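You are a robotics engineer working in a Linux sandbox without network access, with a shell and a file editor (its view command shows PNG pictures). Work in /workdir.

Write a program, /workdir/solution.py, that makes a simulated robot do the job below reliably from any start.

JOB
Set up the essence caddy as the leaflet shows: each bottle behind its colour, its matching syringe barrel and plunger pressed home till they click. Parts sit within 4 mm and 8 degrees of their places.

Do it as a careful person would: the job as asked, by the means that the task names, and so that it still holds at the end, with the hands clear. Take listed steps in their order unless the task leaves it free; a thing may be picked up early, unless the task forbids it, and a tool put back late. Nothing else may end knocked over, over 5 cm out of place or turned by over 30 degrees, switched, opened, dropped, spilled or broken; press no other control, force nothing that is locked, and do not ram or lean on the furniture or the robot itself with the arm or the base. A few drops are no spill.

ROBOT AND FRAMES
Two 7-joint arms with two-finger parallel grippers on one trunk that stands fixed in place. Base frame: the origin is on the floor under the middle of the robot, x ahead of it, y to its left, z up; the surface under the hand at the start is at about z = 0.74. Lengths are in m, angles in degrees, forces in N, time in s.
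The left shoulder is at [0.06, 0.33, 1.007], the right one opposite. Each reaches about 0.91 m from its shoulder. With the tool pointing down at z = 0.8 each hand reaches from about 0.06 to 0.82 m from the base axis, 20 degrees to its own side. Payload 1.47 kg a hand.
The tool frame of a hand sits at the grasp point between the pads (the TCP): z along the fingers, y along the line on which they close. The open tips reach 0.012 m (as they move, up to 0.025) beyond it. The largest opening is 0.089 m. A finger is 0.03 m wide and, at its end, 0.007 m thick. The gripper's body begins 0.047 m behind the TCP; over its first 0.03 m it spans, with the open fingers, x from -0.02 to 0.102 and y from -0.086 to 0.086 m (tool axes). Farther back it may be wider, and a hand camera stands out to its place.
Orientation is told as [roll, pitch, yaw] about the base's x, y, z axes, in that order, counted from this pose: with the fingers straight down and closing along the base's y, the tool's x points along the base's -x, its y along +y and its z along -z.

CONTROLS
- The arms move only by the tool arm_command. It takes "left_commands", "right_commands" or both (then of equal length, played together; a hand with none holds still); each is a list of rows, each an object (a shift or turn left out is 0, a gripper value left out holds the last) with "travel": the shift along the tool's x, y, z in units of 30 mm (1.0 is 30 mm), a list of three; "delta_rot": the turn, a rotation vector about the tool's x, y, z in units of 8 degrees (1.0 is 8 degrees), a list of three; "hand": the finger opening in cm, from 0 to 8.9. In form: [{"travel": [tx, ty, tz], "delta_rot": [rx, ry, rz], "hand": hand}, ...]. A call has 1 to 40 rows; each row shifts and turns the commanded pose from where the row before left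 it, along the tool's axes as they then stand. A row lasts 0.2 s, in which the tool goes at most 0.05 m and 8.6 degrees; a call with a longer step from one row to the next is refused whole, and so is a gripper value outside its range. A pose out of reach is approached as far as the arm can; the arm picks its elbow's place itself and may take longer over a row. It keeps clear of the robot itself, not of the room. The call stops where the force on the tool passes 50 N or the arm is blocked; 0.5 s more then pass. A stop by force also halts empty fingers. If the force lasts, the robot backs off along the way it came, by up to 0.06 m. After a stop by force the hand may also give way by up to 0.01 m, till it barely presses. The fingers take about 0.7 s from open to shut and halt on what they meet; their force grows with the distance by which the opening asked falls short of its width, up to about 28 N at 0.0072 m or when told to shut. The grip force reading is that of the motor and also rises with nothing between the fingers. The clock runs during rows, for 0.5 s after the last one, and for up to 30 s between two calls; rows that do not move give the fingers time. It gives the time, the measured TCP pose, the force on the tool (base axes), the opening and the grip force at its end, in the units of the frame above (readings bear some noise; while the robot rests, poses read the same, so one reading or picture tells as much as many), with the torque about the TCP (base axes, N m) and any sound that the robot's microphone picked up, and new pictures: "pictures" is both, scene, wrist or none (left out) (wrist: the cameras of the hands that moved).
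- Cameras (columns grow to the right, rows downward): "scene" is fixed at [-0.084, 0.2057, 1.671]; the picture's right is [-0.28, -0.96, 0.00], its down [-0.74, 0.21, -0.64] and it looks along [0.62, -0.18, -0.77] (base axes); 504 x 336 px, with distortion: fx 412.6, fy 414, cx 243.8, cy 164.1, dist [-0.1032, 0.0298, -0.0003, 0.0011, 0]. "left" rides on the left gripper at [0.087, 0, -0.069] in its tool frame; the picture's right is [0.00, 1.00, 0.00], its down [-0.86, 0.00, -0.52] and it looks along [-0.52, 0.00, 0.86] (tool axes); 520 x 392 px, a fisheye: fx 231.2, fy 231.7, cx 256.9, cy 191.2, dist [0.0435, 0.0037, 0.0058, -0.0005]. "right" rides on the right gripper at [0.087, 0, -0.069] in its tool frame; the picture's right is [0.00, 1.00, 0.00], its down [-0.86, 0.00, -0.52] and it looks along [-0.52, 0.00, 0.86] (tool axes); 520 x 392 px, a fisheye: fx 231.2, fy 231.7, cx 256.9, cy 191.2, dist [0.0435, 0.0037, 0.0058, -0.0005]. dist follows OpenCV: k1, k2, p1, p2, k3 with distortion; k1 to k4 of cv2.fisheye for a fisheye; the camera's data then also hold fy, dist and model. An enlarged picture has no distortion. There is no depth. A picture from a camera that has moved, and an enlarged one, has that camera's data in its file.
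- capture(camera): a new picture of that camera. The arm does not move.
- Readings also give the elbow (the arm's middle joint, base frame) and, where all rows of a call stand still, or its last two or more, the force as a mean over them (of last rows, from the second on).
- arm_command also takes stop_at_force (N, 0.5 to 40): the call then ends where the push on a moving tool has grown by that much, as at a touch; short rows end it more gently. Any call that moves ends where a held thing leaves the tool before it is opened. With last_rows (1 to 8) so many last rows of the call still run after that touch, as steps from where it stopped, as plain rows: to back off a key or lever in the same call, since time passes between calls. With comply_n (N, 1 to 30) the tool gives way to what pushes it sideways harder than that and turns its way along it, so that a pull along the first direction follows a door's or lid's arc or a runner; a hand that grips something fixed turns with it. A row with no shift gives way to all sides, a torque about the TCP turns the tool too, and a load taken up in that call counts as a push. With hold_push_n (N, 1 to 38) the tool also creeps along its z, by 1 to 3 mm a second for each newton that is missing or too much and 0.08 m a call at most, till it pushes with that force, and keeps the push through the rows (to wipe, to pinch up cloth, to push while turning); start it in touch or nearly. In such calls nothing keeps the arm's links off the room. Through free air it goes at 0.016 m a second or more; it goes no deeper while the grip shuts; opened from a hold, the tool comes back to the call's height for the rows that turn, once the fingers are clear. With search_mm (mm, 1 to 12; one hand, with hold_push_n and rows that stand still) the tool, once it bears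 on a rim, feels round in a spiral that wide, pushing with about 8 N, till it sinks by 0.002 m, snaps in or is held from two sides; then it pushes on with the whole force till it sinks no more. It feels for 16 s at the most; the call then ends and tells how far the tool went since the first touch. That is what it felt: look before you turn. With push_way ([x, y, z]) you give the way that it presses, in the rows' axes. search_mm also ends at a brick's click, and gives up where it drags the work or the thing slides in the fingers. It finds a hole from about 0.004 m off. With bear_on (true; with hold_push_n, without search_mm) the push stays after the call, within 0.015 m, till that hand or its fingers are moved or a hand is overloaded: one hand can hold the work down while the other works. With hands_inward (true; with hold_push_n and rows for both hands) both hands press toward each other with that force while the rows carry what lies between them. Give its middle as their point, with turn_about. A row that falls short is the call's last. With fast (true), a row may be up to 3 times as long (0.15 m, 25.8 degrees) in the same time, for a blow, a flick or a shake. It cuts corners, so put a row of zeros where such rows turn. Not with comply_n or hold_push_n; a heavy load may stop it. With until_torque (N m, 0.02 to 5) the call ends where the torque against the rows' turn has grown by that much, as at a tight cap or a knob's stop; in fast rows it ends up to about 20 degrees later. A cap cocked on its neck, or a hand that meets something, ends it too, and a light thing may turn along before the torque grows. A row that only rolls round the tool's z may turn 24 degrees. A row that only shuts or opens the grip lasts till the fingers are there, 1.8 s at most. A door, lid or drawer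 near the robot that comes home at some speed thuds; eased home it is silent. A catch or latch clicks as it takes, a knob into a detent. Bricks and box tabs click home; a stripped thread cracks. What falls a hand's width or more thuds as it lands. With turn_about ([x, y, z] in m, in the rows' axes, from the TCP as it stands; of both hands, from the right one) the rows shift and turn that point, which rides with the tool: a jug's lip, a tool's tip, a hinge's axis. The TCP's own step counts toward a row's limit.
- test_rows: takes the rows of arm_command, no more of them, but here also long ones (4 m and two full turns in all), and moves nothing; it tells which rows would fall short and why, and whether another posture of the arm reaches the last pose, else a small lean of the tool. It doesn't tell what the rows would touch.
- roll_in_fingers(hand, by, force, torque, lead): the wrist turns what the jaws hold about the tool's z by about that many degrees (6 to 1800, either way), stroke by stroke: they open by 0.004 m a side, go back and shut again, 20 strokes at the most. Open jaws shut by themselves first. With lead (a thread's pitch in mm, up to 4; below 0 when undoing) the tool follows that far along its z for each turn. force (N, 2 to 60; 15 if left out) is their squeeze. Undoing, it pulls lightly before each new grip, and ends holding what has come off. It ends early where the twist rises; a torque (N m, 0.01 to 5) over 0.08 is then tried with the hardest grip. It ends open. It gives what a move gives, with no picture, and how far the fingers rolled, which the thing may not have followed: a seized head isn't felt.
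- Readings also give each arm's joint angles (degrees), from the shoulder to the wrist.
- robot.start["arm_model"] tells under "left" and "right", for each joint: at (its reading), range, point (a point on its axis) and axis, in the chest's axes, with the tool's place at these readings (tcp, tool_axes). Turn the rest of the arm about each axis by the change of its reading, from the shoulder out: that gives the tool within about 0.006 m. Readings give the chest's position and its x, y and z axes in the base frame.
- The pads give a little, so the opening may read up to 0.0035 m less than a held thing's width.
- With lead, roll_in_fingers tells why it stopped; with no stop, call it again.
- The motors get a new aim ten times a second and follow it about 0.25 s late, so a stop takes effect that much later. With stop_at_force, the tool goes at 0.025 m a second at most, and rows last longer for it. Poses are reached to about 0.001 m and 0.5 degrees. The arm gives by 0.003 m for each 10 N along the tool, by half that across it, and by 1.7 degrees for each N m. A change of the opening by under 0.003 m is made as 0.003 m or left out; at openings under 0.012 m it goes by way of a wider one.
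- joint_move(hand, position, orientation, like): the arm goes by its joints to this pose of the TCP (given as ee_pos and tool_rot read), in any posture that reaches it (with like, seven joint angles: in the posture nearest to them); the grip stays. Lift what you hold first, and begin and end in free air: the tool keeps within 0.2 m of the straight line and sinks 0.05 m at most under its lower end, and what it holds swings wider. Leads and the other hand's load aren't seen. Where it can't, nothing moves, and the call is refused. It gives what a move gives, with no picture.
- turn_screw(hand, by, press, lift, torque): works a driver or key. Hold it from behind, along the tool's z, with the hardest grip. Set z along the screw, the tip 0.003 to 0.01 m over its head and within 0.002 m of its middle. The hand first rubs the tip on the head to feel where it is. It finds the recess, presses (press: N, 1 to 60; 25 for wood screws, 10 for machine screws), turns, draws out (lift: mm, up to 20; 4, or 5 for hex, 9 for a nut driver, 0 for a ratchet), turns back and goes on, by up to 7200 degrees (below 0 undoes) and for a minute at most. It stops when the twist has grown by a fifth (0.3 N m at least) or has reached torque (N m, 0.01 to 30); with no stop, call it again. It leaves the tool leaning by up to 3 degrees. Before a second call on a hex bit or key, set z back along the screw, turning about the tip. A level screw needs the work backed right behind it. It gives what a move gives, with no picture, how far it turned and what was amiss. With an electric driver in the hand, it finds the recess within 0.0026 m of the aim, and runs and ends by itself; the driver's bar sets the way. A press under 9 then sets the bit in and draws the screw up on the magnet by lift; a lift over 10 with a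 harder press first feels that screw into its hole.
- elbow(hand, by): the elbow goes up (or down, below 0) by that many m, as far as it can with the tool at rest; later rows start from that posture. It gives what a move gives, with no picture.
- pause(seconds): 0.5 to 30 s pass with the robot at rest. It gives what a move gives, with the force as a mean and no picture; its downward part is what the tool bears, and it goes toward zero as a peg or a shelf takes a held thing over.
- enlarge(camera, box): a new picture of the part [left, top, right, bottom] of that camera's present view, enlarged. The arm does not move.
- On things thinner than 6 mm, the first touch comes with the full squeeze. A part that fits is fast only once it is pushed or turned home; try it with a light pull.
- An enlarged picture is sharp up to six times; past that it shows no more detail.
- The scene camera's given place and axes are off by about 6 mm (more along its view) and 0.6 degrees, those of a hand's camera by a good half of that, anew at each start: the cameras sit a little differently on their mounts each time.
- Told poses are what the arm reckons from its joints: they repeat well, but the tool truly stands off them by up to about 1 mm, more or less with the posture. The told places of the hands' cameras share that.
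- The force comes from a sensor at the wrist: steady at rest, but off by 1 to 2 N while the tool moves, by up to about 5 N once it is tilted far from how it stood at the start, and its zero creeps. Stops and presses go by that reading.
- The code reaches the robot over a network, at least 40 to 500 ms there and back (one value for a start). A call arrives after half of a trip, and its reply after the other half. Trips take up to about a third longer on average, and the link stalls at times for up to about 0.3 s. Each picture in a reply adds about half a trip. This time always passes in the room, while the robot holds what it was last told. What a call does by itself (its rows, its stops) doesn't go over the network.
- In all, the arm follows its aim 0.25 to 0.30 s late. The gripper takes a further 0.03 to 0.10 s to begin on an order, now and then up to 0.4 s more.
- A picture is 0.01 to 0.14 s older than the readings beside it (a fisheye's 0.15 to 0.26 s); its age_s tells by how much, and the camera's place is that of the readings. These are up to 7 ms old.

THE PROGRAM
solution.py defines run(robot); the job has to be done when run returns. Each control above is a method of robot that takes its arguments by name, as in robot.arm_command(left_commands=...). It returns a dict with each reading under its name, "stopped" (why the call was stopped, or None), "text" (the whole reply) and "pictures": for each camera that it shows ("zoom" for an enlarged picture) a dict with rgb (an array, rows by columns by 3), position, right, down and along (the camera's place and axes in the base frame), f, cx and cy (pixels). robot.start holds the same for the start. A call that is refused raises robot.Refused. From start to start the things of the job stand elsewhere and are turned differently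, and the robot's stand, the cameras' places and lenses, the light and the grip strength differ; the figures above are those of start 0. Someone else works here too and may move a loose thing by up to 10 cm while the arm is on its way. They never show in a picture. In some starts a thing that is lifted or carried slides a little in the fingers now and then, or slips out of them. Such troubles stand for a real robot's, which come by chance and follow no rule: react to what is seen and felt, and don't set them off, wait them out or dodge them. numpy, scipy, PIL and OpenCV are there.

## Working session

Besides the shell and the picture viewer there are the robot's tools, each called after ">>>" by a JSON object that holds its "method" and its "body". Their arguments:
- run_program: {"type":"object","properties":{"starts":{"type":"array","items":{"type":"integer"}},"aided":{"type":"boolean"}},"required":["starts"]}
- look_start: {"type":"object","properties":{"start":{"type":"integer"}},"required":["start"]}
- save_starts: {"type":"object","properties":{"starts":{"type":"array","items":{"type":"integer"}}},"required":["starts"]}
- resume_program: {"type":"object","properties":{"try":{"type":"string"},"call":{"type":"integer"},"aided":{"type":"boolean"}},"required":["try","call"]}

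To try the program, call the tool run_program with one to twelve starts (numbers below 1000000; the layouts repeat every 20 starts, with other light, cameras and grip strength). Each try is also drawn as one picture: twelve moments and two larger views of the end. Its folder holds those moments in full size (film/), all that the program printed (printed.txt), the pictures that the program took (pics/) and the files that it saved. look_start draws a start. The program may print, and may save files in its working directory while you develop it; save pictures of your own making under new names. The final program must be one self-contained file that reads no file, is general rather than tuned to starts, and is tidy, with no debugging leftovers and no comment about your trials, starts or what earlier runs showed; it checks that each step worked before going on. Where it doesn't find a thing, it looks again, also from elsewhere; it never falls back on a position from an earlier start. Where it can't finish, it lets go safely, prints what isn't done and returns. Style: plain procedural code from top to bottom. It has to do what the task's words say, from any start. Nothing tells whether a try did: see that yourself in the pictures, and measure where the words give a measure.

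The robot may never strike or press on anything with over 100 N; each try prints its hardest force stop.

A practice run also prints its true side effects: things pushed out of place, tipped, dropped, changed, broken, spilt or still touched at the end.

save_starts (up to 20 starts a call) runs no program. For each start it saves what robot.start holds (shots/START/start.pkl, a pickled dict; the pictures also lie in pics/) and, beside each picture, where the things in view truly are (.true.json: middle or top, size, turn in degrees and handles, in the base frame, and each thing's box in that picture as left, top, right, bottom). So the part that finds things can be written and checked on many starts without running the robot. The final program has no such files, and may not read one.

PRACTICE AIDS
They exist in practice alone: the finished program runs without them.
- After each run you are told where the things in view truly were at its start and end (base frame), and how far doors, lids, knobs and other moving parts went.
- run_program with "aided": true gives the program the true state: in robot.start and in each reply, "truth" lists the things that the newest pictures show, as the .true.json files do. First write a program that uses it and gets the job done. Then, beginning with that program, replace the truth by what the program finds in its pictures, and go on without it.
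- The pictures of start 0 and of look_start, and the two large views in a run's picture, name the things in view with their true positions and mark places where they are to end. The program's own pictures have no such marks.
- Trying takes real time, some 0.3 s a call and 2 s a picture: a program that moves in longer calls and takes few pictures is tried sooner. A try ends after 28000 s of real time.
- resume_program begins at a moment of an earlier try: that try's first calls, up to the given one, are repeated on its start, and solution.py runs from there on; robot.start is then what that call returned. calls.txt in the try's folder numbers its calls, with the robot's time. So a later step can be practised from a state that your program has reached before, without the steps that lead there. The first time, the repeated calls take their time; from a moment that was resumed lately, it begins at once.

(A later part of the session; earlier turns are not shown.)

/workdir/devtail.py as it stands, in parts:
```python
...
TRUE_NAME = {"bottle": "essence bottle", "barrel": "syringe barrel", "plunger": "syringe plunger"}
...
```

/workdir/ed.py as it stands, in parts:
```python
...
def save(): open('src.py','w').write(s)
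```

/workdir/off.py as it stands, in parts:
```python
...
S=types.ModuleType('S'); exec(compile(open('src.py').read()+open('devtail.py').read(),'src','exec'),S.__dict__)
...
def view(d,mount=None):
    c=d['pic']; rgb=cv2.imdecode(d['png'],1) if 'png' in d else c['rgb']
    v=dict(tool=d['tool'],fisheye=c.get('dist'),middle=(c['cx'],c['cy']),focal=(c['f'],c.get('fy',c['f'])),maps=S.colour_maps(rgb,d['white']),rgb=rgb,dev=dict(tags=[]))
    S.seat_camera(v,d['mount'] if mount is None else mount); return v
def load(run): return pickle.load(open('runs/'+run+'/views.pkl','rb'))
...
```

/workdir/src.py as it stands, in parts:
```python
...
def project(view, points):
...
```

>>> {"method": "run_program", "body": {"starts": [60,61,62,63,64,65,66,67,68,69], "aided": true}}

```text
start 60: the program ran to its end; ended at 320 s after 222 calls; force stops 0; side effects: none; picture: runs/022_start60/film.png
truly, at the start (base frame, m): marble essence caddy middle [0.602, 0.009, 0.755], turned -146.0 degrees; red essence bottle middle [0.675, 0.174, 0.784], turned -143.0 degrees; blue essence bottle middle [0.729, 0.125, 0.784], turned -128.0 degrees; orange essence bottle middle [0.843, 0.151, 0.784], turned 112.0 degrees; red syringe barrel middle [0.392, -0.147, 0.782], turned -103.0 degrees; red syringe plunger middle [0.443, -0.159, 0.785], turned -103.0 degrees; blue syringe barrel middle [0.382, -0.192, 0.79], turned -103.0 degrees; blue syringe plunger middle [0.454, -0.115, 0.793], turned -103.0 degrees; orange syringe barrel middle [0.403, -0.103, 0.796], turned -103.0 degrees; orange syringe plunger middle [0.432, -0.204, 0.799], turned -103.0 degrees; essence caddy leaflet middle [0.703, -0.158, 0.873], turned -136.0 degrees; syringe block middle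 [0.418, -0.153, 0.76], turned -103.0 degrees; light switch rocker middle [0.838, -0.202, 1.193], turned to 7.0 degrees (shut -7.0, open 7.0)
truly, at the end (base frame, m): marble essence caddy middle [0.602, 0.009, 0.755], turned -146.0 degrees; red essence bottle middle [0.746, 0.086, 0.762], turned -75.0 degrees; blue essence bottle middle [0.609, 0.0, 0.792], turned -106.0 degrees; orange essence bottle middle [0.55, -0.041, 0.792], turned 98.0 degrees; red syringe barrel middle [0.461, -0.033, 0.749], turned -115.0 degrees; red syringe plunger middle [0.495, -0.113, 0.779], turned -122.0 degrees; blue syringe barrel middle [0.463, -0.067, 0.75], turned 66.0 degrees; blue syringe plunger middle [0.453, -0.114, 0.793], turned -96.0 degrees; orange syringe barrel middle [0.403, -0.102, 0.796], turned -103.0 degrees; orange syringe plunger middle [0.432, -0.204, 0.799], turned -103.0 degrees; syringe block middle [0.418, -0.153, 0.76], turned -103.0 degrees; essence caddy leaflet middle [0.703, -0.158, 0.873], turned -136.0 degrees
truly, parts that move: light switch rocker turns from -7 (shut) to 7 (open) degrees: 7 at the start, 7 to 7 on the way, 7 at the end

start 61: the program ran to its end; ended at 280 s after 193 calls; force stops 0; side effects: none; picture: runs/022_start61/film.png
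truly, at the start (base frame, m): marble essence caddy middle [0.437, 0.013, 0.755], turned -88.0 degrees; red essence bottle middle [0.305, 0.227, 0.784], turned -82.0 degrees; blue essence bottle middle [0.441, 0.185, 0.784], turned -57.0 degrees; orange essence bottle middle [0.322, 0.311, 0.784], turned 136.0 degrees; red syringe barrel middle [0.355, -0.186, 0.782], turned -119.0 degrees; red syringe plunger middle [0.401, -0.211, 0.785], turned -119.0 degrees; blue syringe barrel middle [0.333, -0.226, 0.79], turned -119.0 degrees; blue syringe plunger middle [0.423, -0.171, 0.793], turned -119.0 degrees; orange syringe barrel middle [0.378, -0.145, 0.796], turned -119.0 degrees; orange syringe plunger middle [0.378, -0.251, 0.799], turned -119.0 degrees; syringe block middle [0.378, -0.198, 0.76], turned -119.0 degrees; essence caddy leaflet middle [0.607, -0.019, 0.873], turned -91.0 degrees; light switch rocker middle [0.735, 0.05, 1.193], turned to 7.0 degrees (shut -7.0, open 7.0)
truly, at the end (base frame, m): marble essence caddy middle [0.437, 0.013, 0.755], turned -88.0 degrees; red essence bottle middle [0.358, 0.2, 0.762], turned 27.0 degrees; blue essence bottle middle [0.448, 0.013, 0.792], turned -55.0 degrees; orange essence bottle middle [0.393, 0.267, 0.784], turned 136.0 degrees; red syringe barrel middle [0.398, -0.061, 0.806], turned -104.0 degrees; red syringe plunger middle [0.399, -0.226, 0.785], turned -118.0 degrees; blue syringe barrel middle [0.299, -0.179, 0.75], turned 22.0 degrees; blue syringe plunger middle [0.39, -0.118, 0.749], turned 69.0 degrees; orange syringe barrel middle [0.375, -0.163, 0.796], turned -118.0 degrees; orange syringe plunger middle [0.377, -0.267, 0.799], turned -118.0 degrees; syringe block middle [0.375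, -0.213, 0.76], turned -118.0 degrees; white spray pump middle [0.455, 0.53, 0.802], turned -90.0 degrees; pump block middle [0.455, 0.53, 0.786], turned -90.0 degrees; essence caddy leaflet middle [0.607, -0.019, 0.873], turned -91.0 degrees; scrap tray middle [0.345, 0.48, 0.752], turned -90.0 degrees; perfume flacon middle [0.44, 0.67, 0.787], turned -90.0 degrees
truly, parts that move: light switch rocker turns from -7 (shut) to 7 (open) degrees: 7 at the start, 7 to 7 on the way, 7 at the end

start 62: the program ran to its end; ended at 382 s after 234 calls; force stops 0; side effects: none; picture: runs/022_start62/film.png
truly, at the start (base frame, m): marble essence caddy middle [0.364, 0.038, 0.755], turned -84.0 degrees; red essence bottle middle [0.307, 0.219, 0.784], turned 157.0 degrees; blue essence bottle middle [0.383, 0.204, 0.784], turned 70.0 degrees; orange essence bottle middle [0.443, 0.398, 0.784], turned 90.0 degrees; red syringe barrel middle [0.345, -0.185, 0.782], turned -88.0 degrees; red syringe plunger middle [0.397, -0.183, 0.785], turned -88.0 degrees; blue syringe barrel middle [0.347, -0.231, 0.79], turned -88.0 degrees; blue syringe plunger middle [0.395, -0.137, 0.793], turned -88.0 degrees; orange syringe barrel middle [0.343, -0.139, 0.796], turned -88.0 degrees; orange syringe plunger middle [0.399, -0.229, 0.799], turned -88.0 degrees; essence caddy leaflet middle [0.561, 0.06, 0.873], turned -90.0 degrees; light switch rocker middle [0.685, 0.1, 1.193], turned to 7.0 degrees (shut -7.0, open 7.0); syringe block middle [0.371, -0.184, 0.76], turned -88.0 degrees
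truly, at the end (base frame, m): marble essence caddy middle [0.364, 0.038, 0.755], turned -84.0 degrees; red essence bottle middle [0.293, 0.295, 0.762], turned -159.0 degrees; blue essence bottle middle [0.375, 0.038, 0.792], turned 69.0 degrees; orange essence bottle middle [0.383, -0.033, 0.792], turned 2.0 degrees; red syringe barrel middle [0.36, -0.002, 0.806], turned -91.0 degrees; red syringe plunger middle [0.355, 0.136, 0.775], turned -20.0 degrees; blue syringe barrel middle [0.347, -0.231, 0.79], turned -88.0 degrees; blue syringe plunger middle [0.433, -0.12, 0.749], turned -165.0 degrees; orange syringe barrel middle [0.3, -0.068, 0.753], turned 18.0 degrees; orange syringe plunger middle [0.399, -0.229, 0.799], turned -88.0 degrees; essence caddy leaflet middle [0.561, 0.06, 0.873], turned -90.0 degrees; syringe block middle [0.371, -0.184, 0.76], turned -88.0 degrees; white spray pump middle [0.405, 0.58, 0.802], turned -90.0 degrees; pump block middle [0.405, 0.58, 0.786], turned -90.0 degrees; scrap tray middle [0.295, 0.53, 0.752], turned -90.0 degrees
truly, parts that move: light switch rocker turns from -7 (shut) to 7 (open) degrees: 7 at the start, 7 to 7 on the way, 7 at the end

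start 63: the program ran to its end; ended at 354 s after 247 calls; force stops 0; side effects: essence red on the floor; picture: runs/022_start63/film.png
truly, at the start (base frame, m): marble essence caddy middle [0.389, 0.107, 0.755], turned -117.0 degrees; red essence bottle middle [0.326, 0.293, 0.784], turned -80.0 degrees; blue essence bottle middle [0.398, 0.292, 0.784], turned -106.0 degrees; orange essence bottle middle [0.465, 0.396, 0.784], turned 117.0 degrees; red syringe barrel middle [0.31, -0.112, 0.782], turned -82.0 degrees; red syringe plunger middle [0.362, -0.105, 0.785], turned -82.0 degrees; blue syringe barrel middle [0.316, -0.158, 0.79], turned -82.0 degrees; blue syringe plunger middle [0.356, -0.06, 0.793], turned -82.0 degrees; orange syringe barrel middle [0.304, -0.067, 0.796], turned -82.0 degrees; orange syringe plunger middle [0.368, -0.151, 0.799], turned -82.0 degrees; essence caddy leaflet middle [0.612, 0.089, 0.873], turned -89.0 degrees; syringe block middle [0.336, -0.109, 0.76], turned -82.0 degrees; white spray pump middle [0.455, 0.63, 0.802], turned -90.0 degrees
truly, at the end (base frame, m): marble essence caddy middle [0.389, 0.107, 0.755], turned -117.0 degrees; red essence bottle middle [0.723, 0.511, 0.022], turned 162.0 degrees; blue essence bottle middle [0.399, 0.101, 0.792], turned 176.0 degrees; orange essence bottle middle [0.366, 0.038, 0.792], turned 24.0 degrees; red syringe barrel middle [0.389, -0.021, 0.749], turned 82.0 degrees; red syringe plunger middle [0.386, -0.04, 0.754], turned -131.0 degrees; blue syringe barrel middle [0.316, -0.158, 0.79], turned -82.0 degrees; blue syringe plunger middle [0.41, -0.047, 0.758], turned -155.0 degrees; orange syringe barrel middle [0.272, 0.012, 0.753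], turned -162.0 degrees; orange syringe plunger middle [0.368, -0.151, 0.799], turned -82.0 degrees; syringe block middle [0.336, -0.109, 0.76], turned -82.0 degrees; white spray pump middle [0.455, 0.63, 0.802], turned -90.0 degrees; essence caddy leaflet middle [0.612, 0.089, 0.873], turned -89.0 degrees; pump block middle [0.455, 0.63, 0.786], turned -90.0 degrees; scrap tray middle [0.345, 0.58, 0.752], turned -90.0 degrees

start 64: the program ran to its end; ended at 429 s after 222 calls; force stops 0; side effects: none; picture: runs/022_start64/film.png
truly, at the start (base frame, m): marble essence caddy middle [0.456, 0.043, 0.755], turned 71.0 degrees; red essence bottle middle [0.362, 0.265, 0.784], turned -67.0 degrees; blue essence bottle middle [0.441, 0.24, 0.784], turned 149.0 degrees; orange essence bottle middle [0.393, 0.336, 0.784], turned 13.0 degrees; red syringe barrel middle [0.448, -0.169, 0.782], turned -98.0 degrees; red syringe plunger middle [0.5, -0.177, 0.785], turned -98.0 degrees; blue syringe barrel middle [0.442, -0.215, 0.79], turned -98.0 degrees; blue syringe plunger middle [0.507, -0.132, 0.793], turned -98.0 degrees; orange syringe barrel middle [0.455, -0.124, 0.796], turned -98.0 degrees; orange syringe plunger middle [0.493, -0.223, 0.799], turned -98.0 degrees; syringe block middle [0.474, -0.173, 0.76], turned -98.0 degrees; essence caddy leaflet middle [0.653, 0.096, 0.873], turned -89.0 degrees; light switch rocker middle [0.785, 0.1, 1.193], turned to 7.0 degrees (shut -7.0, open 7.0); scrap tray middle [0.395, 0.53, 0.752], turned -90.0 degrees
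truly, at the end (base frame, m): marble essence caddy middle [0.456, 0.043, 0.755], turned 71.0 degrees; red essence bottle middle [0.422, -0.022, 0.792], turned -120.0 degrees; blue essence bottle middle [0.447, 0.047, 0.792], turned 96.0 degrees; orange essence bottle middle [0.481, 0.522, 0.762], turned 89.0 degrees; red syringe barrel middle [0.415, -0.076, 0.749], turned -118.0 degrees; red syringe plunger middle [0.475, -0.124, 0.819], turned -105.0 degrees; blue syringe barrel middle [0.442, -0.215, 0.79], turned -98.0 degrees; blue syringe plunger middle [0.515, -0.011, 0.749], turned -14.0 degrees; orange syringe barrel middle [0.464, -0.006, 0.82], turned -78.0 degrees; orange syringe plunger middle [0.493, -0.223, 0.799], turned -98.0 degrees; syringe block middle [0.474, -0.173, 0.76], turned -98.0 degrees; white spray pump middle [0.505, 0.58, 0.802], turned -90.0 degrees; scrap tray middle [0.394, 0.53, 0.752], turned -90.0 degrees; pump block middle [0.505, 0.58, 0.786], turned -90.0 degrees; essence caddy leaflet middle [0.653, 0.096, 0.873], turned -89.0 degrees
truly, parts that move: light switch rocker turns from -7 (shut) to 7 (open) degrees: 7 at the start, 7 to 7 on the way, 7 at the end

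start 65: the program ran to its end; ended at 304 s after 237 calls; force stops 0; side effects: none; picture: runs/022_start65/film.png
truly, at the start (base frame, m): marble essence caddy middle [0.462, 0.045, 0.755], turned -98.0 degrees; red essence bottle middle [0.394, 0.256, 0.784], turned -72.0 degrees; blue essence bottle middle [0.465, 0.226, 0.784], turned -75.0 degrees; orange essence bottle middle [0.436, 0.35, 0.784], turned 53.0 degrees; red syringe barrel middle [0.415, -0.161, 0.782], turned -86.0 degrees; red syringe plunger middle [0.467, -0.157, 0.785], turned -86.0 degrees; blue syringe barrel middle [0.418, -0.207, 0.79], turned -86.0 degrees; blue syringe plunger middle [0.463, -0.111, 0.793], turned -86.0 degrees; orange syringe barrel middle [0.412, -0.115, 0.796], turned -86.0 degrees; orange syringe plunger middle [0.47, -0.203, 0.799], turned -86.0 degrees; essence caddy leaflet middle [0.645, 0.017, 0.873], turned -88.0 degrees; syringe block middle [0.441, -0.159, 0.76], turned -86.0 degrees; light switch rocker middle [0.785, 0.1, 1.193], turned to 7.0 degrees (shut -7.0, open 7.0)
truly, at the end (base frame, m): marble essence caddy middle [0.462, 0.045, 0.755], turned -98.0 degrees; red essence bottle middle [0.484, 0.114, 0.792], turned -135.0 degrees; blue essence bottle middle [0.523, 0.307, 0.784], turned -72.0 degrees; orange essence bottle middle [0.351, 0.438, 0.762], turned 106.0 degrees; red syringe barrel middle [0.466, 0.053, 0.768], turned -68.0 degrees; red syringe plunger middle [0.467, -0.157, 0.785], turned -86.0 degrees; blue syringe barrel middle [0.534, -0.004, 0.75], turned -3.0 degrees; blue syringe plunger middle [0.463, -0.111, 0.793], turned -86.0 degrees; orange syringe barrel middle [0.453, -0.08, 0.77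], turned -64.0 degrees; orange syringe plunger middle [0.506, -0.055, 0.773], turned -8.0 degrees; syringe block middle [0.441, -0.159, 0.76], turned -86.0 degrees; essence caddy leaflet middle [0.645, 0.017, 0.873], turned -88.0 degrees; white spray pump middle [0.505, 0.58, 0.802], turned -90.0 degrees; pump block middle [0.505, 0.58, 0.786], turned -90.0 degrees; scrap tray middle [0.395, 0.546, 0.752], turned -91.0 degrees
truly, parts that move: light switch rocker turns from -7 (shut) to 7 (open) degrees: 7 at the start, 7 to 7 on the way, 7 at the end

start 66: the program ran to its end; ended at 328 s after 209 calls; force stops 0; side effects: none; picture: runs/022_start66/film.png
truly, at the start (base frame, m): marble essence caddy middle [0.376, 0.038, 0.755], turned -86.0 degrees; red essence bottle middle [0.246, 0.117, 0.784], turned 150.0 degrees; blue essence bottle middle [0.377, 0.212, 0.784], turned -37.0 degrees; orange essence bottle middle [0.333, 0.308, 0.784], turned -82.0 degrees; red syringe barrel middle [0.278, -0.17, 0.782], turned -101.0 degrees; red syringe plunger middle [0.329, -0.18, 0.785], turned -101.0 degrees; blue syringe barrel middle [0.269, -0.215, 0.79], turned -101.0 degrees; blue syringe plunger middle [0.338, -0.135, 0.793], turned -101.0 degrees; orange syringe barrel middle [0.287, -0.125, 0.796], turned -101.0 degrees; orange syringe plunger middle [0.32, -0.225, 0.799], turned -101.0 degrees; essence caddy leaflet middle [0.557, 0.045, 0.873], turned -91.0 degrees; syringe block middle [0.304, -0.175, 0.76], turned -101.0 degrees
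truly, at the end (base frame, m): marble essence caddy middle [0.376, 0.038, 0.755], turned -86.0 degrees; red essence bottle middle [0.235, 0.041, 0.762], turned 154.0 degrees; blue essence bottle middle [0.388, 0.039, 0.792], turned -38.0 degrees; orange essence bottle middle [0.418, 0.266, 0.784], turned -82.0 degrees; red syringe barrel middle [0.343, 0.006, 0.806], turned 14.0 degrees; red syringe plunger middle [0.329, -0.18, 0.785], turned -101.0 degrees; blue syringe barrel middle [0.272, -0.038, 0.75], turned 1.0 degrees; blue syringe plunger middle [0.359, -0.104, 0.749], turned 51.0 degrees; orange syringe barrel middle [0.349, -0.071, 0.82], turned -57.0 degrees; orange syringe plunger middle [0.32, -0.225, 0.799], turned -101.0 degrees; syringe block middle [0.304, -0.175, 0.76], turned -101.0 degrees; essence caddy leaflet middle [0.557, 0.045, 0.873], turned -91.0 degrees; white spray pump middle [0.405, 0.58, 0.802], turned -90.0 degrees; pump block middle [0.405, 0.58, 0.786], turned -90.0 degrees; scrap tray middle [0.295, 0.53, 0.752], turned -90.0 degrees

start 67: the program ran to its end; ended at 328 s after 209 calls; force stops 0; side effects: none; picture: runs/022_start67/film.png
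truly, at the start (base frame, m): marble essence caddy middle [0.378, -0.022, 0.755], turned -83.0 degrees; red essence bottle middle [0.313, 0.164, 0.784], turned 125.0 degrees; blue essence bottle middle [0.469, 0.173, 0.784], turned -76.0 degrees; orange essence bottle middle [0.363, 0.286, 0.784], turned -81.0 degrees; red syringe barrel middle [0.34, -0.256, 0.782], turned -62.0 degrees; red syringe plunger middle [0.386, -0.232, 0.785], turned -62.0 degrees; blue syringe barrel middle [0.362, -0.297, 0.79], turned -62.0 degrees; blue syringe plunger middle [0.365, -0.191, 0.793], turned -62.0 degrees; orange syringe barrel middle [0.319, -0.215, 0.796], turned -62.0 degrees; orange syringe plunger middle [0.408, -0.272, 0.799], turned -62.0 degrees; essence caddy leaflet middle [0.555, -0.093, 0.873], turned -90.0 degrees; syringe block middle [0.363, -0.244, 0.76], turned -62.0 degrees
truly, at the end (base frame, m): marble essence caddy middle [0.378, -0.022, 0.755], turned -83.0 degrees; red essence bottle middle [0.352, 0.14, 0.784], turned 126.0 degrees; blue essence bottle middle [0.389, -0.022, 0.792], turned -112.0 degrees; orange essence bottle middle [0.398, -0.093, 0.792], turned -173.0 degrees; red syringe barrel middle [0.375, 0.06, 0.768], turned 7.0 degrees; red syringe plunger middle [0.383, -0.026, 0.875], turned -9.0 degrees; blue syringe barrel middle [0.362, -0.297, 0.79], turned -62.0 degrees; blue syringe plunger middle [0.375, -0.113, 0.817], turned -77.0 degrees; orange syringe barrel middle [0.319, -0.215, 0.796], turned -62.0 degrees; orange syringe plunger middle [0.445, -0.215, 0.751], turned 176.0 degrees; essence caddy leaflet middle [0.555, -0.093, 0.873], turned -90.0 degrees; white spray pump middle [0.405, 0.48, 0.802], turned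 -90.0 degrees; syringe block middle [0.363, -0.244, 0.76], turned -62.0 degrees; pump block middle [0.405, 0.48, 0.786], turned -90.0 degrees; scrap tray middle [0.295, 0.43, 0.752], turned -90.0 degrees; light switch rocker middle [0.686, 0.0, 1.193], turned to 7.0 degrees (shut -7.0, open 7.0)
truly, parts that move: light switch rocker turns from -7 (shut) to 7 (open) degrees: 7 at the start, 7 to 7 on the way, 7 at the end

start 68: the program ran to its end; ended at 394 s after 224 calls; force stops 0; side effects: none; picture: runs/022_start68/film.png
truly, at the start (base frame, m): marble essence caddy middle [0.549, 0.05, 0.755], turned -83.0 degrees; red essence bottle middle [0.527, 0.296, 0.784], turned -63.0 degrees; blue essence bottle middle [0.527, 0.216, 0.784], turned -101.0 degrees; orange essence bottle middle [0.517, 0.391, 0.784], turned -59.0 degrees; red syringe barrel middle [0.496, -0.169, 0.782], turned -100.0 degrees; red syringe plunger middle [0.548, -0.178, 0.785], turned -100.0 degrees; blue syringe barrel middle [0.489, -0.214, 0.79], turned -100.0 degrees; blue syringe plunger middle [0.555, -0.132, 0.793], turned -100.0 degrees; orange syringe barrel middle [0.504, -0.124, 0.796], turned -100.0 degrees; orange syringe plunger middle [0.54, -0.223, 0.799], turned -100.0 degrees; syringe block middle [0.522, -0.173, 0.76], turned -100.0 degrees; essence caddy leaflet middle [0.743, 0.071, 0.873], turned -92.0 degrees
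truly, at the end (base frame, m): marble essence caddy middle [0.549, 0.05, 0.755], turned -83.0 degrees; red essence bottle middle [0.552, 0.122, 0.792], turned -61.0 degrees; blue essence bottle middle [0.56, 0.051, 0.792], turned -117.0 degrees; orange essence bottle middle [0.568, 0.228, 0.784], turned -52.0 degrees; red syringe barrel middle [0.525, -0.019, 0.806], turned -108.0 degrees; red syringe plunger middle [0.548, -0.178, 0.785], turned -100.0 degrees; blue syringe barrel middle [0.545, -0.096, 0.785], turned 180.0 degrees; blue syringe plunger middle [0.556, -0.132, 0.793], turned -100.0 degrees; orange syringe barrel middle [0.507, -0.044, 0.777], turned -95.0 degrees; orange syringe plunger middle [0.58, -0.054, 0.779], turned 14.0 degrees; syringe block middle [0.522, -0.173, 0.76], turned -100.0 degrees; essence caddy leaflet middle [0.743, 0.071, 0.873], turned -92.0 degrees; scrap tray middle [0.495, 0.53, 0.752], turned -90.0 degrees; white spray pump middle [0.605, 0.58, 0.802], turned -90.0 degrees; pump block middle [0.605, 0.58, 0.786], turned -90.0 degrees

start 69: the program ran to its end; ended at 316 s after 218 calls; force stops 0; side effects: none; picture: runs/022_start69/film.png
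truly, at the start (base frame, m): marble essence caddy middle [0.437, 0.039, 0.755], turned -87.0 degrees; red essence bottle middle [0.366, 0.264, 0.784], turned 175.0 degrees; blue essence bottle middle [0.437, 0.205, 0.784], turned -162.0 degrees; orange essence bottle middle [0.433, 0.328, 0.784], turned -89.0 degrees; red syringe barrel middle [0.385, -0.175, 0.782], turned -88.0 degrees; red syringe plunger middle [0.437, -0.173, 0.785], turned -88.0 degrees; blue syringe barrel middle [0.387, -0.221, 0.79], turned -88.0 degrees; blue syringe plunger middle [0.436, -0.127, 0.793], turned -88.0 degrees; orange syringe barrel middle [0.384, -0.129, 0.796], turned -88.0 degrees; orange syringe plunger middle [0.439, -0.219, 0.799], turned -88.0 degrees; essence caddy leaflet middle [0.661, 0.06, 0.873], turned -90.0 degrees; syringe block middle [0.411, -0.174, 0.76], turned -88.0 degrees
truly, at the end (base frame, m): marble essence caddy middle [0.437, 0.039, 0.755], turned -87.0 degrees; red essence bottle middle [0.444, 0.11, 0.792], turned 87.0 degrees; blue essence bottle middle [0.447, 0.039, 0.792], turned -160.0 degrees; orange essence bottle middle [0.468, 0.235, 0.784], turned -92.0 degrees; red syringe barrel middle [0.401, -0.109, 0.787], turned -2.0 degrees; red syringe plunger middle [0.439, -0.152, 0.819], turned -80.0 degrees; blue syringe barrel middle [0.334, -0.219, 0.773], turned -88.0 degrees; blue syringe plunger middle [0.436, -0.127, 0.793], turned -88.0 degrees; orange syringe barrel middle [0.384, -0.129, 0.796], turned -88.0 degrees; orange syringe plunger middle [0.535, -0.045, 0.751], turned -8.0 degrees; syringe block middle [0.411, -0.174, 0.76], turned -88.0 degrees; essence caddy leaflet middle [0.661, 0.06, 0.873], turned -90.0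 degrees; white spray pump middle [0.505, 0.58, 0.802], turned -90.0 degrees; scrap tray middle [0.395, 0.53, 0.752], turned -90.0 degrees; pump block middle [0.505, 0.58, 0.786], turned -90.0 degrees
```

```bash
cd /workdir && for d in runs/022_*; do echo "== $d"; grep -E "LIES|MOVED|FAILED|Trace" $d/log.txt | cut -c1-170; done; python3 - <<'EOF'
from off import *
from PIL import Image,ImageDraw
ims=[]
for s in range(60,70):
    for v in load('022_start%d'%s):
        if any(t[0]=='above' for t in v['tags']):
            im=Image.fromarray(cv2.imdecode(v['png'],1)).resize((250,250),Image.LANCZOS); ImageDraw.Draw(im).text((3,3),'%d %s'%(s,' '.join(v['tags'][0][1])),fill=(255,255,0)); ims.append(im)
n=7;M=Image.new('RGB',(250*n,250*-(-len(ims)//n)))
for k,im in enumerate(ims): M.paste(im,(k%n*250,k//n*250))
M.save('a.png');print(len(ims))
EOF
```

```text
== runs/022_start60
206.5 #131 LIES ('bottle', 'red') [0.746, 0.086, 0.762] -75.0 91 [0.733, 0.792]
253.6 #167 LIES ('barrel', 'red') [0.457, -0.046, 0.749] 92.0 86 [0.731, 0.766]
286.7 #195 LIES ('plunger', 'red') [0.495, -0.113, 0.779] -122.0 0 [0.74, 0.818]
311.0 #210 LIES ('barrel', 'blue') [0.463, -0.067, 0.75] 66.0 87 [0.731, 0.77]
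== runs/022_start61
 84.8 #61 TRUTH MOVED orange essence bottle [0.322, 0.311, 0.784] [0.393, 0.267, 0.784]
160.5 #108 LIES ('bottle', 'red') [0.358, 0.2, 0.762] 27.0 91 [0.739, 0.786]
195.9 #136 LIES ('barrel', 'red') [0.398, -0.061, 0.806] -104.0 0 [0.77, 0.842]
220.6 #151 LIES ('barrel', 'blue') [0.358, -0.176, 0.824] -114.0 0 [0.78, 0.868]
248.6 #167 LIES ('barrel', 'orange') [0.375, -0.163, 0.796] -118.0 6 [0.744, 0.848]
270.0 #181 LIES ('plunger', 'blue') [0.39, -0.118, 0.749] 69.0 88 [0.733, 0.765]
== runs/022_start62
219.6 #120 LIES ('bottle', 'red') [0.293, 0.295, 0.762] -159.0 91 [0.737, 0.788]
267.3 #149 LIES ('barrel', 'orange') [0.3, -0.068, 0.753] 18.0 87 [0.729, 0.777]
306.5 #177 LIES ('plunger', 'blue') [0.433, -0.12, 0.749] -165.0 88 [0.734, 0.764]
343.5 #205 LIES ('plunger', 'red') [0.355, 0.136, 0.775] -20.0 91 [0.762, 0.788]
381.9 #234 LIES ('barrel', 'red') [0.36, -0.002, 0.806] -91.0 0 [0.77, 0.842]
== runs/022_start63
217.9 #135 LIES ('bottle', 'red') [0.723, 0.511, 0.022] 162.0 91 [-0.009, 0.052]
248.1 #153 LIES ('barrel', 'red') [0.385, -0.024, 0.749] 68.0 86 [0.731, 0.766]
278.9 #179 LIES ('barrel', 'orange') [0.272, 0.012, 0.753] -162.0 87 [0.729, 0.777]
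313.1 #207 LIES ('plunger', 'blue') [0.409, -0.047, 0.758] -156.0 99 [0.736, 0.779]
345.4 #235 LIES ('plunger', 'red') [0.386, -0.04, 0.754] -131.0 76 [0.736, 0.772]
== runs/022_start64
253.5 #121 TRUTH MOVED orange essence bottle [0.481, 0.376, 0.762] [0.481, 0.522, 0.762]
253.5 #122 LIES ('bottle', 'orange') [0.481, 0.522, 0.762] 89.0 91 [0.731, 0.792]
306.5 #152 LIES ('barrel', 'orange') [0.464, -0.005, 0.82] -78.0 1 [0.77, 0.871]
336.5 #167 LIES ('plunger', 'blue') [0.515, -0.011, 0.749] -14.0 88 [0.733, 0.764]
383.0 #195 LIES ('plunger', 'red') [0.475, -0.124, 0.819] -105.0 0 [0.78, 0.858]
413.3 #210 LIES ('barrel', 'red') [0.415, -0.076, 0.749] -118.0 85 [0.73, 0.768]
== runs/022_start65
 78.7 #62 TRUTH MOVED blue essence bottle [0.465, 0.226, 0.784] [0.502, 0.278, 0.784]
 80.0 #64 TRUTH MOVED blue essence bottle [0.508, 0.286, 0.784] [0.523, 0.307, 0.784]
156.5 #110 TRUTH MOVED orange essence bottle [0.372, 0.389, 0.762] [0.351, 0.438, 0.762]
156.5 #110 TRUTH MOVED scrap tray [0.395, 0.53, 0.752] [0.395, 0.546, 0.752]
156.5 #111 LIES ('bottle', 'orange') [0.351, 0.438, 0.762] 106.0 91 [0.731, 0.793]
197.9 #142 LIES ('barrel', 'orange') [0.437, -0.072, 0.789] -62.0 16 [0.735, 0.843]
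230.1 #169 LIES ('barrel', 'blue') [0.533, -0.005, 0.75] -3.0 87 [0.735, 0.766]
262.0 #196 LIES ('barrel', 'red') [0.466, 0.053, 0.768] -68.0 60 [0.737, 0.799]
295.7 #225 LIES ('plunger', 'orange') [0.506, -0.055, 0.773] -8.0 61 [0.735, 0.811]
== runs/022_start66
106.6 #68 TRUTH MOVED orange essence bottle [0.333, 0.308, 0.784] [0.404, 0.273, 0.784]
107.8 #69 TRUTH MOVED orange essence bottle [0.404, 0.273, 0.784] [0.418, 0.266, 0.784]
178.2 #108 LIES ('bottle', 'red') [0.235, 0.041, 0.762] 154.0 91 [0.737, 0.787]
222.2 #138 LIES ('barrel', 'blue') [0.272, -0.038, 0.75] 1.0 87 [0.729, 0.771]
265.4 #166 LIES ('barrel', 'red') [0.343, 0.006, 0.806] 14.0 0 [0.77, 0.842]
290.5 #181 LIES ('plunger', 'blue') [0.359, -0.104, 0.749] 51.0 88 [0.733, 0.765]
327.5 #209 LIES ('barrel', 'orange') [0.349, -0.071, 0.82] -57.0 0 [0.77, 0.87]
== runs/022_start67
210.7 #124 LIES ('bottle', 'red') [0.352, 0.14, 0.784] 126.0 0 [0.74, 0.828]
237.5 #141 LIES ('plunger', 'orange') [0.445, -0.216, 0.751] 176.0 88 [0.734, 0.768]
268.0 #167 LIES ('plunger', 'blue') [0.375, -0.113, 0.817] -77.0 0 [0.77, 0.864]
294.3 #181 LIES ('barrel', 'red') [0.375, 0.06, 0.768] 7.0 59 [0.74, 0.797]
328.2 #209 LIES ('plunger', 'red') [0.383, -0.026, 0.875] -9.0 0 [0.836, 0.914]
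== runs/022_start68
234.2 #126 LIES ('bottle', 'orange') [0.568, 0.228, 0.784] -52.0 0 [0.74, 0.828]
268.9 #144 LIES ('barrel', 'red') [0.523, -0.02, 0.806] -108.0 2 [0.77, 0.843]
299.3 #160 LIES ('plunger', 'orange') [0.568, -0.057, 0.779] -165.0 90 [0.76, 0.797]
339.3 #186 LIES ('barrel', 'blue') [0.544, -0.095, 0.785] -179.0 78 [0.758, 0.812]
379.3 #212 LIES ('barrel', 'orange') [0.507, -0.044, 0.777] -95.0 118 [0.734, 0.82]
== runs/022_start69
187.2 #121 LIES ('bottle', 'orange') [0.468, 0.235, 0.784] -92.0 0 [0.74, 0.828]
213.9 #137 LIES ('barrel', 'red') [0.401, -0.109, 0.787] -2.0 83 [0.766, 0.808]
245.8 #163 LIES ('barrel', 'blue') [0.334, -0.219, 0.773] -88.0 118 [0.738, 0.808]
283.9 #191 LIES ('plunger', 'red') [0.439, -0.152, 0.819] -80.0 0 [0.78, 0.858]
308.1 #206 LIES ('plunger', 'orange') [0.535, -0.045, 0.751] -8.0 88 [0.735, 0.767]
32
```

View /workdir/a.png

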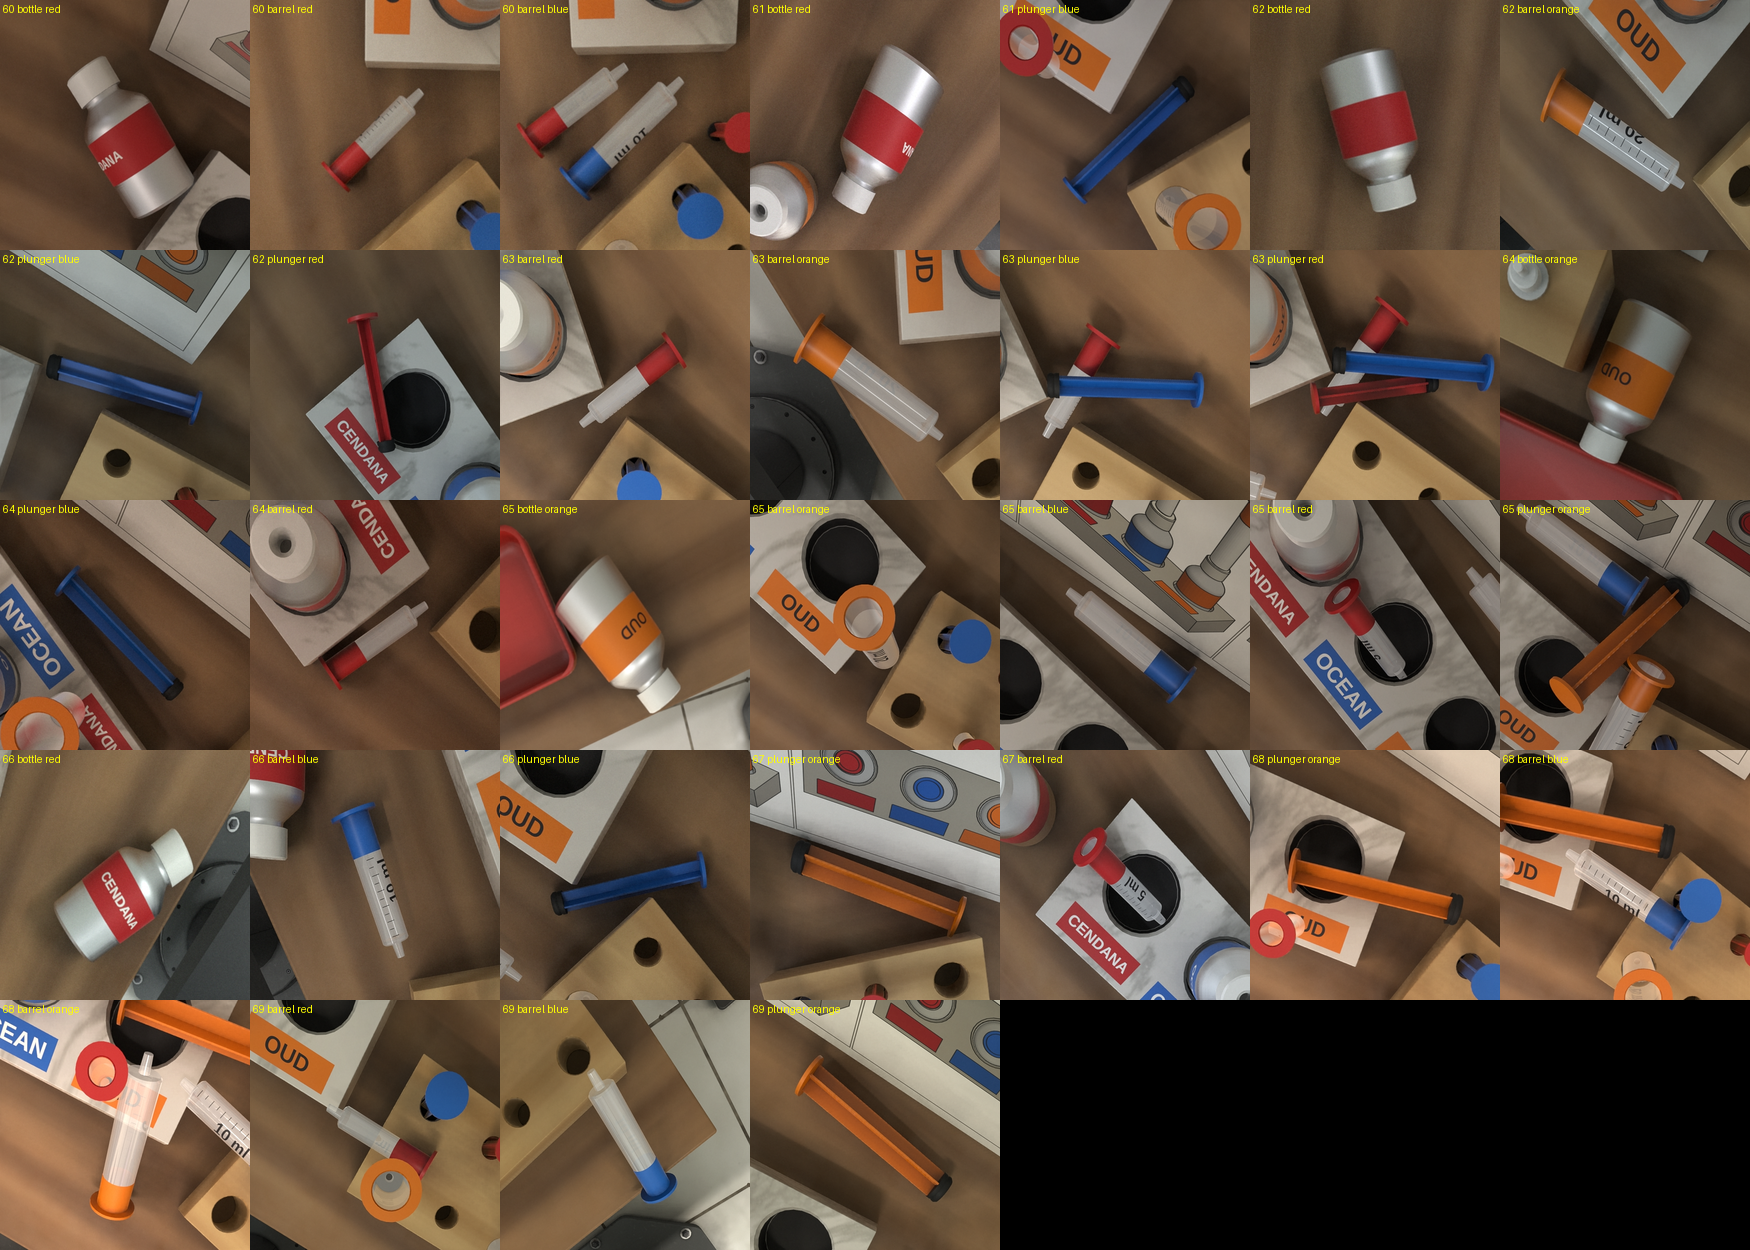

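```bash
cd /workdir && sed -n '/220.6/,/248.6/p' runs/022_start61/log.txt | cut -c1-220; python3 - <<'EOF'
from off import *
from PIL import Image,ImageDraw
ims=[]
for s,p in ((62,('bottle','red')),(62,('barrel','orange')),(60,('barrel','red')),(66,('barrel','blue')),(69,('plunger','orange')),(61,('plunger','blue'))):
    for v in load('022_start%d'%s):
        if v['tags'] and v['tags'][0]==('above',p):
            w=view(v); t=v['truth'][p[1]+' '+S.TRUE_NAME[p[0]]]; c=np.array(t['centre']); y=np.radians(t['yaw']+90)
            u=np.array([np.cos(y),np.sin(y),0]); a=np.cross(S.UP,u)
            g=c+np.arange(-.06,.06,.00015)[None,:,None]*u+np.arange(-.026,.026,.00015)[:,None,None]*a
            px=S.project(w,g).astype(np.float32); im=cv2.remap(w['rgb'],px[...,0],px[...,1],cv2.INTER_CUBIC)
            for k in range(0,121,10): cv2.line(im,(int(k/.15),0),(int(k/.15),12),(255,255,0))
            for k in range(-20,21,10): cv2.line(im,(0,int((26+k)/.15)),(12,int((26+k)/.15)),(255,255,0))
            ims.append(im[:346,:800])
Image.fromarray(np.vstack([np.hstack(ims[i:i+2]) for i in (0,2,4)])).save('a.png')
EOF
```

```text
220.6 #151 LIES ('barrel', 'blue') [0.358, -0.176, 0.824] -114.0 0 [0.78, 0.868]
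220.6 #151 plan ('barrel', 'orange') cost 0.3 [[-0.0, 0.0, 15.0], [35.0, 0.0, 15.0]]
222.8 #153 spot top ('barrel', 'orange') score 1.00 ERR [-2.6 -2.5 -0. ] true tilt 0
222.8 #153 top ('barrel', 'orange') share 1.00 ERR [-1.9 -2.3 -0. ] true tilt 0
227.6 #158 spot top ('barrel', 'orange') score 0.91 ERR [-1.3 -1.7 -0. ] true tilt 0
237.9 #161 grip ('barrel', 'orange') 0.0334 11.9
248.6 #167 LIES ('barrel', 'orange') [0.375, -0.163, 0.796] -118.0 6 [0.744, 0.848]
```

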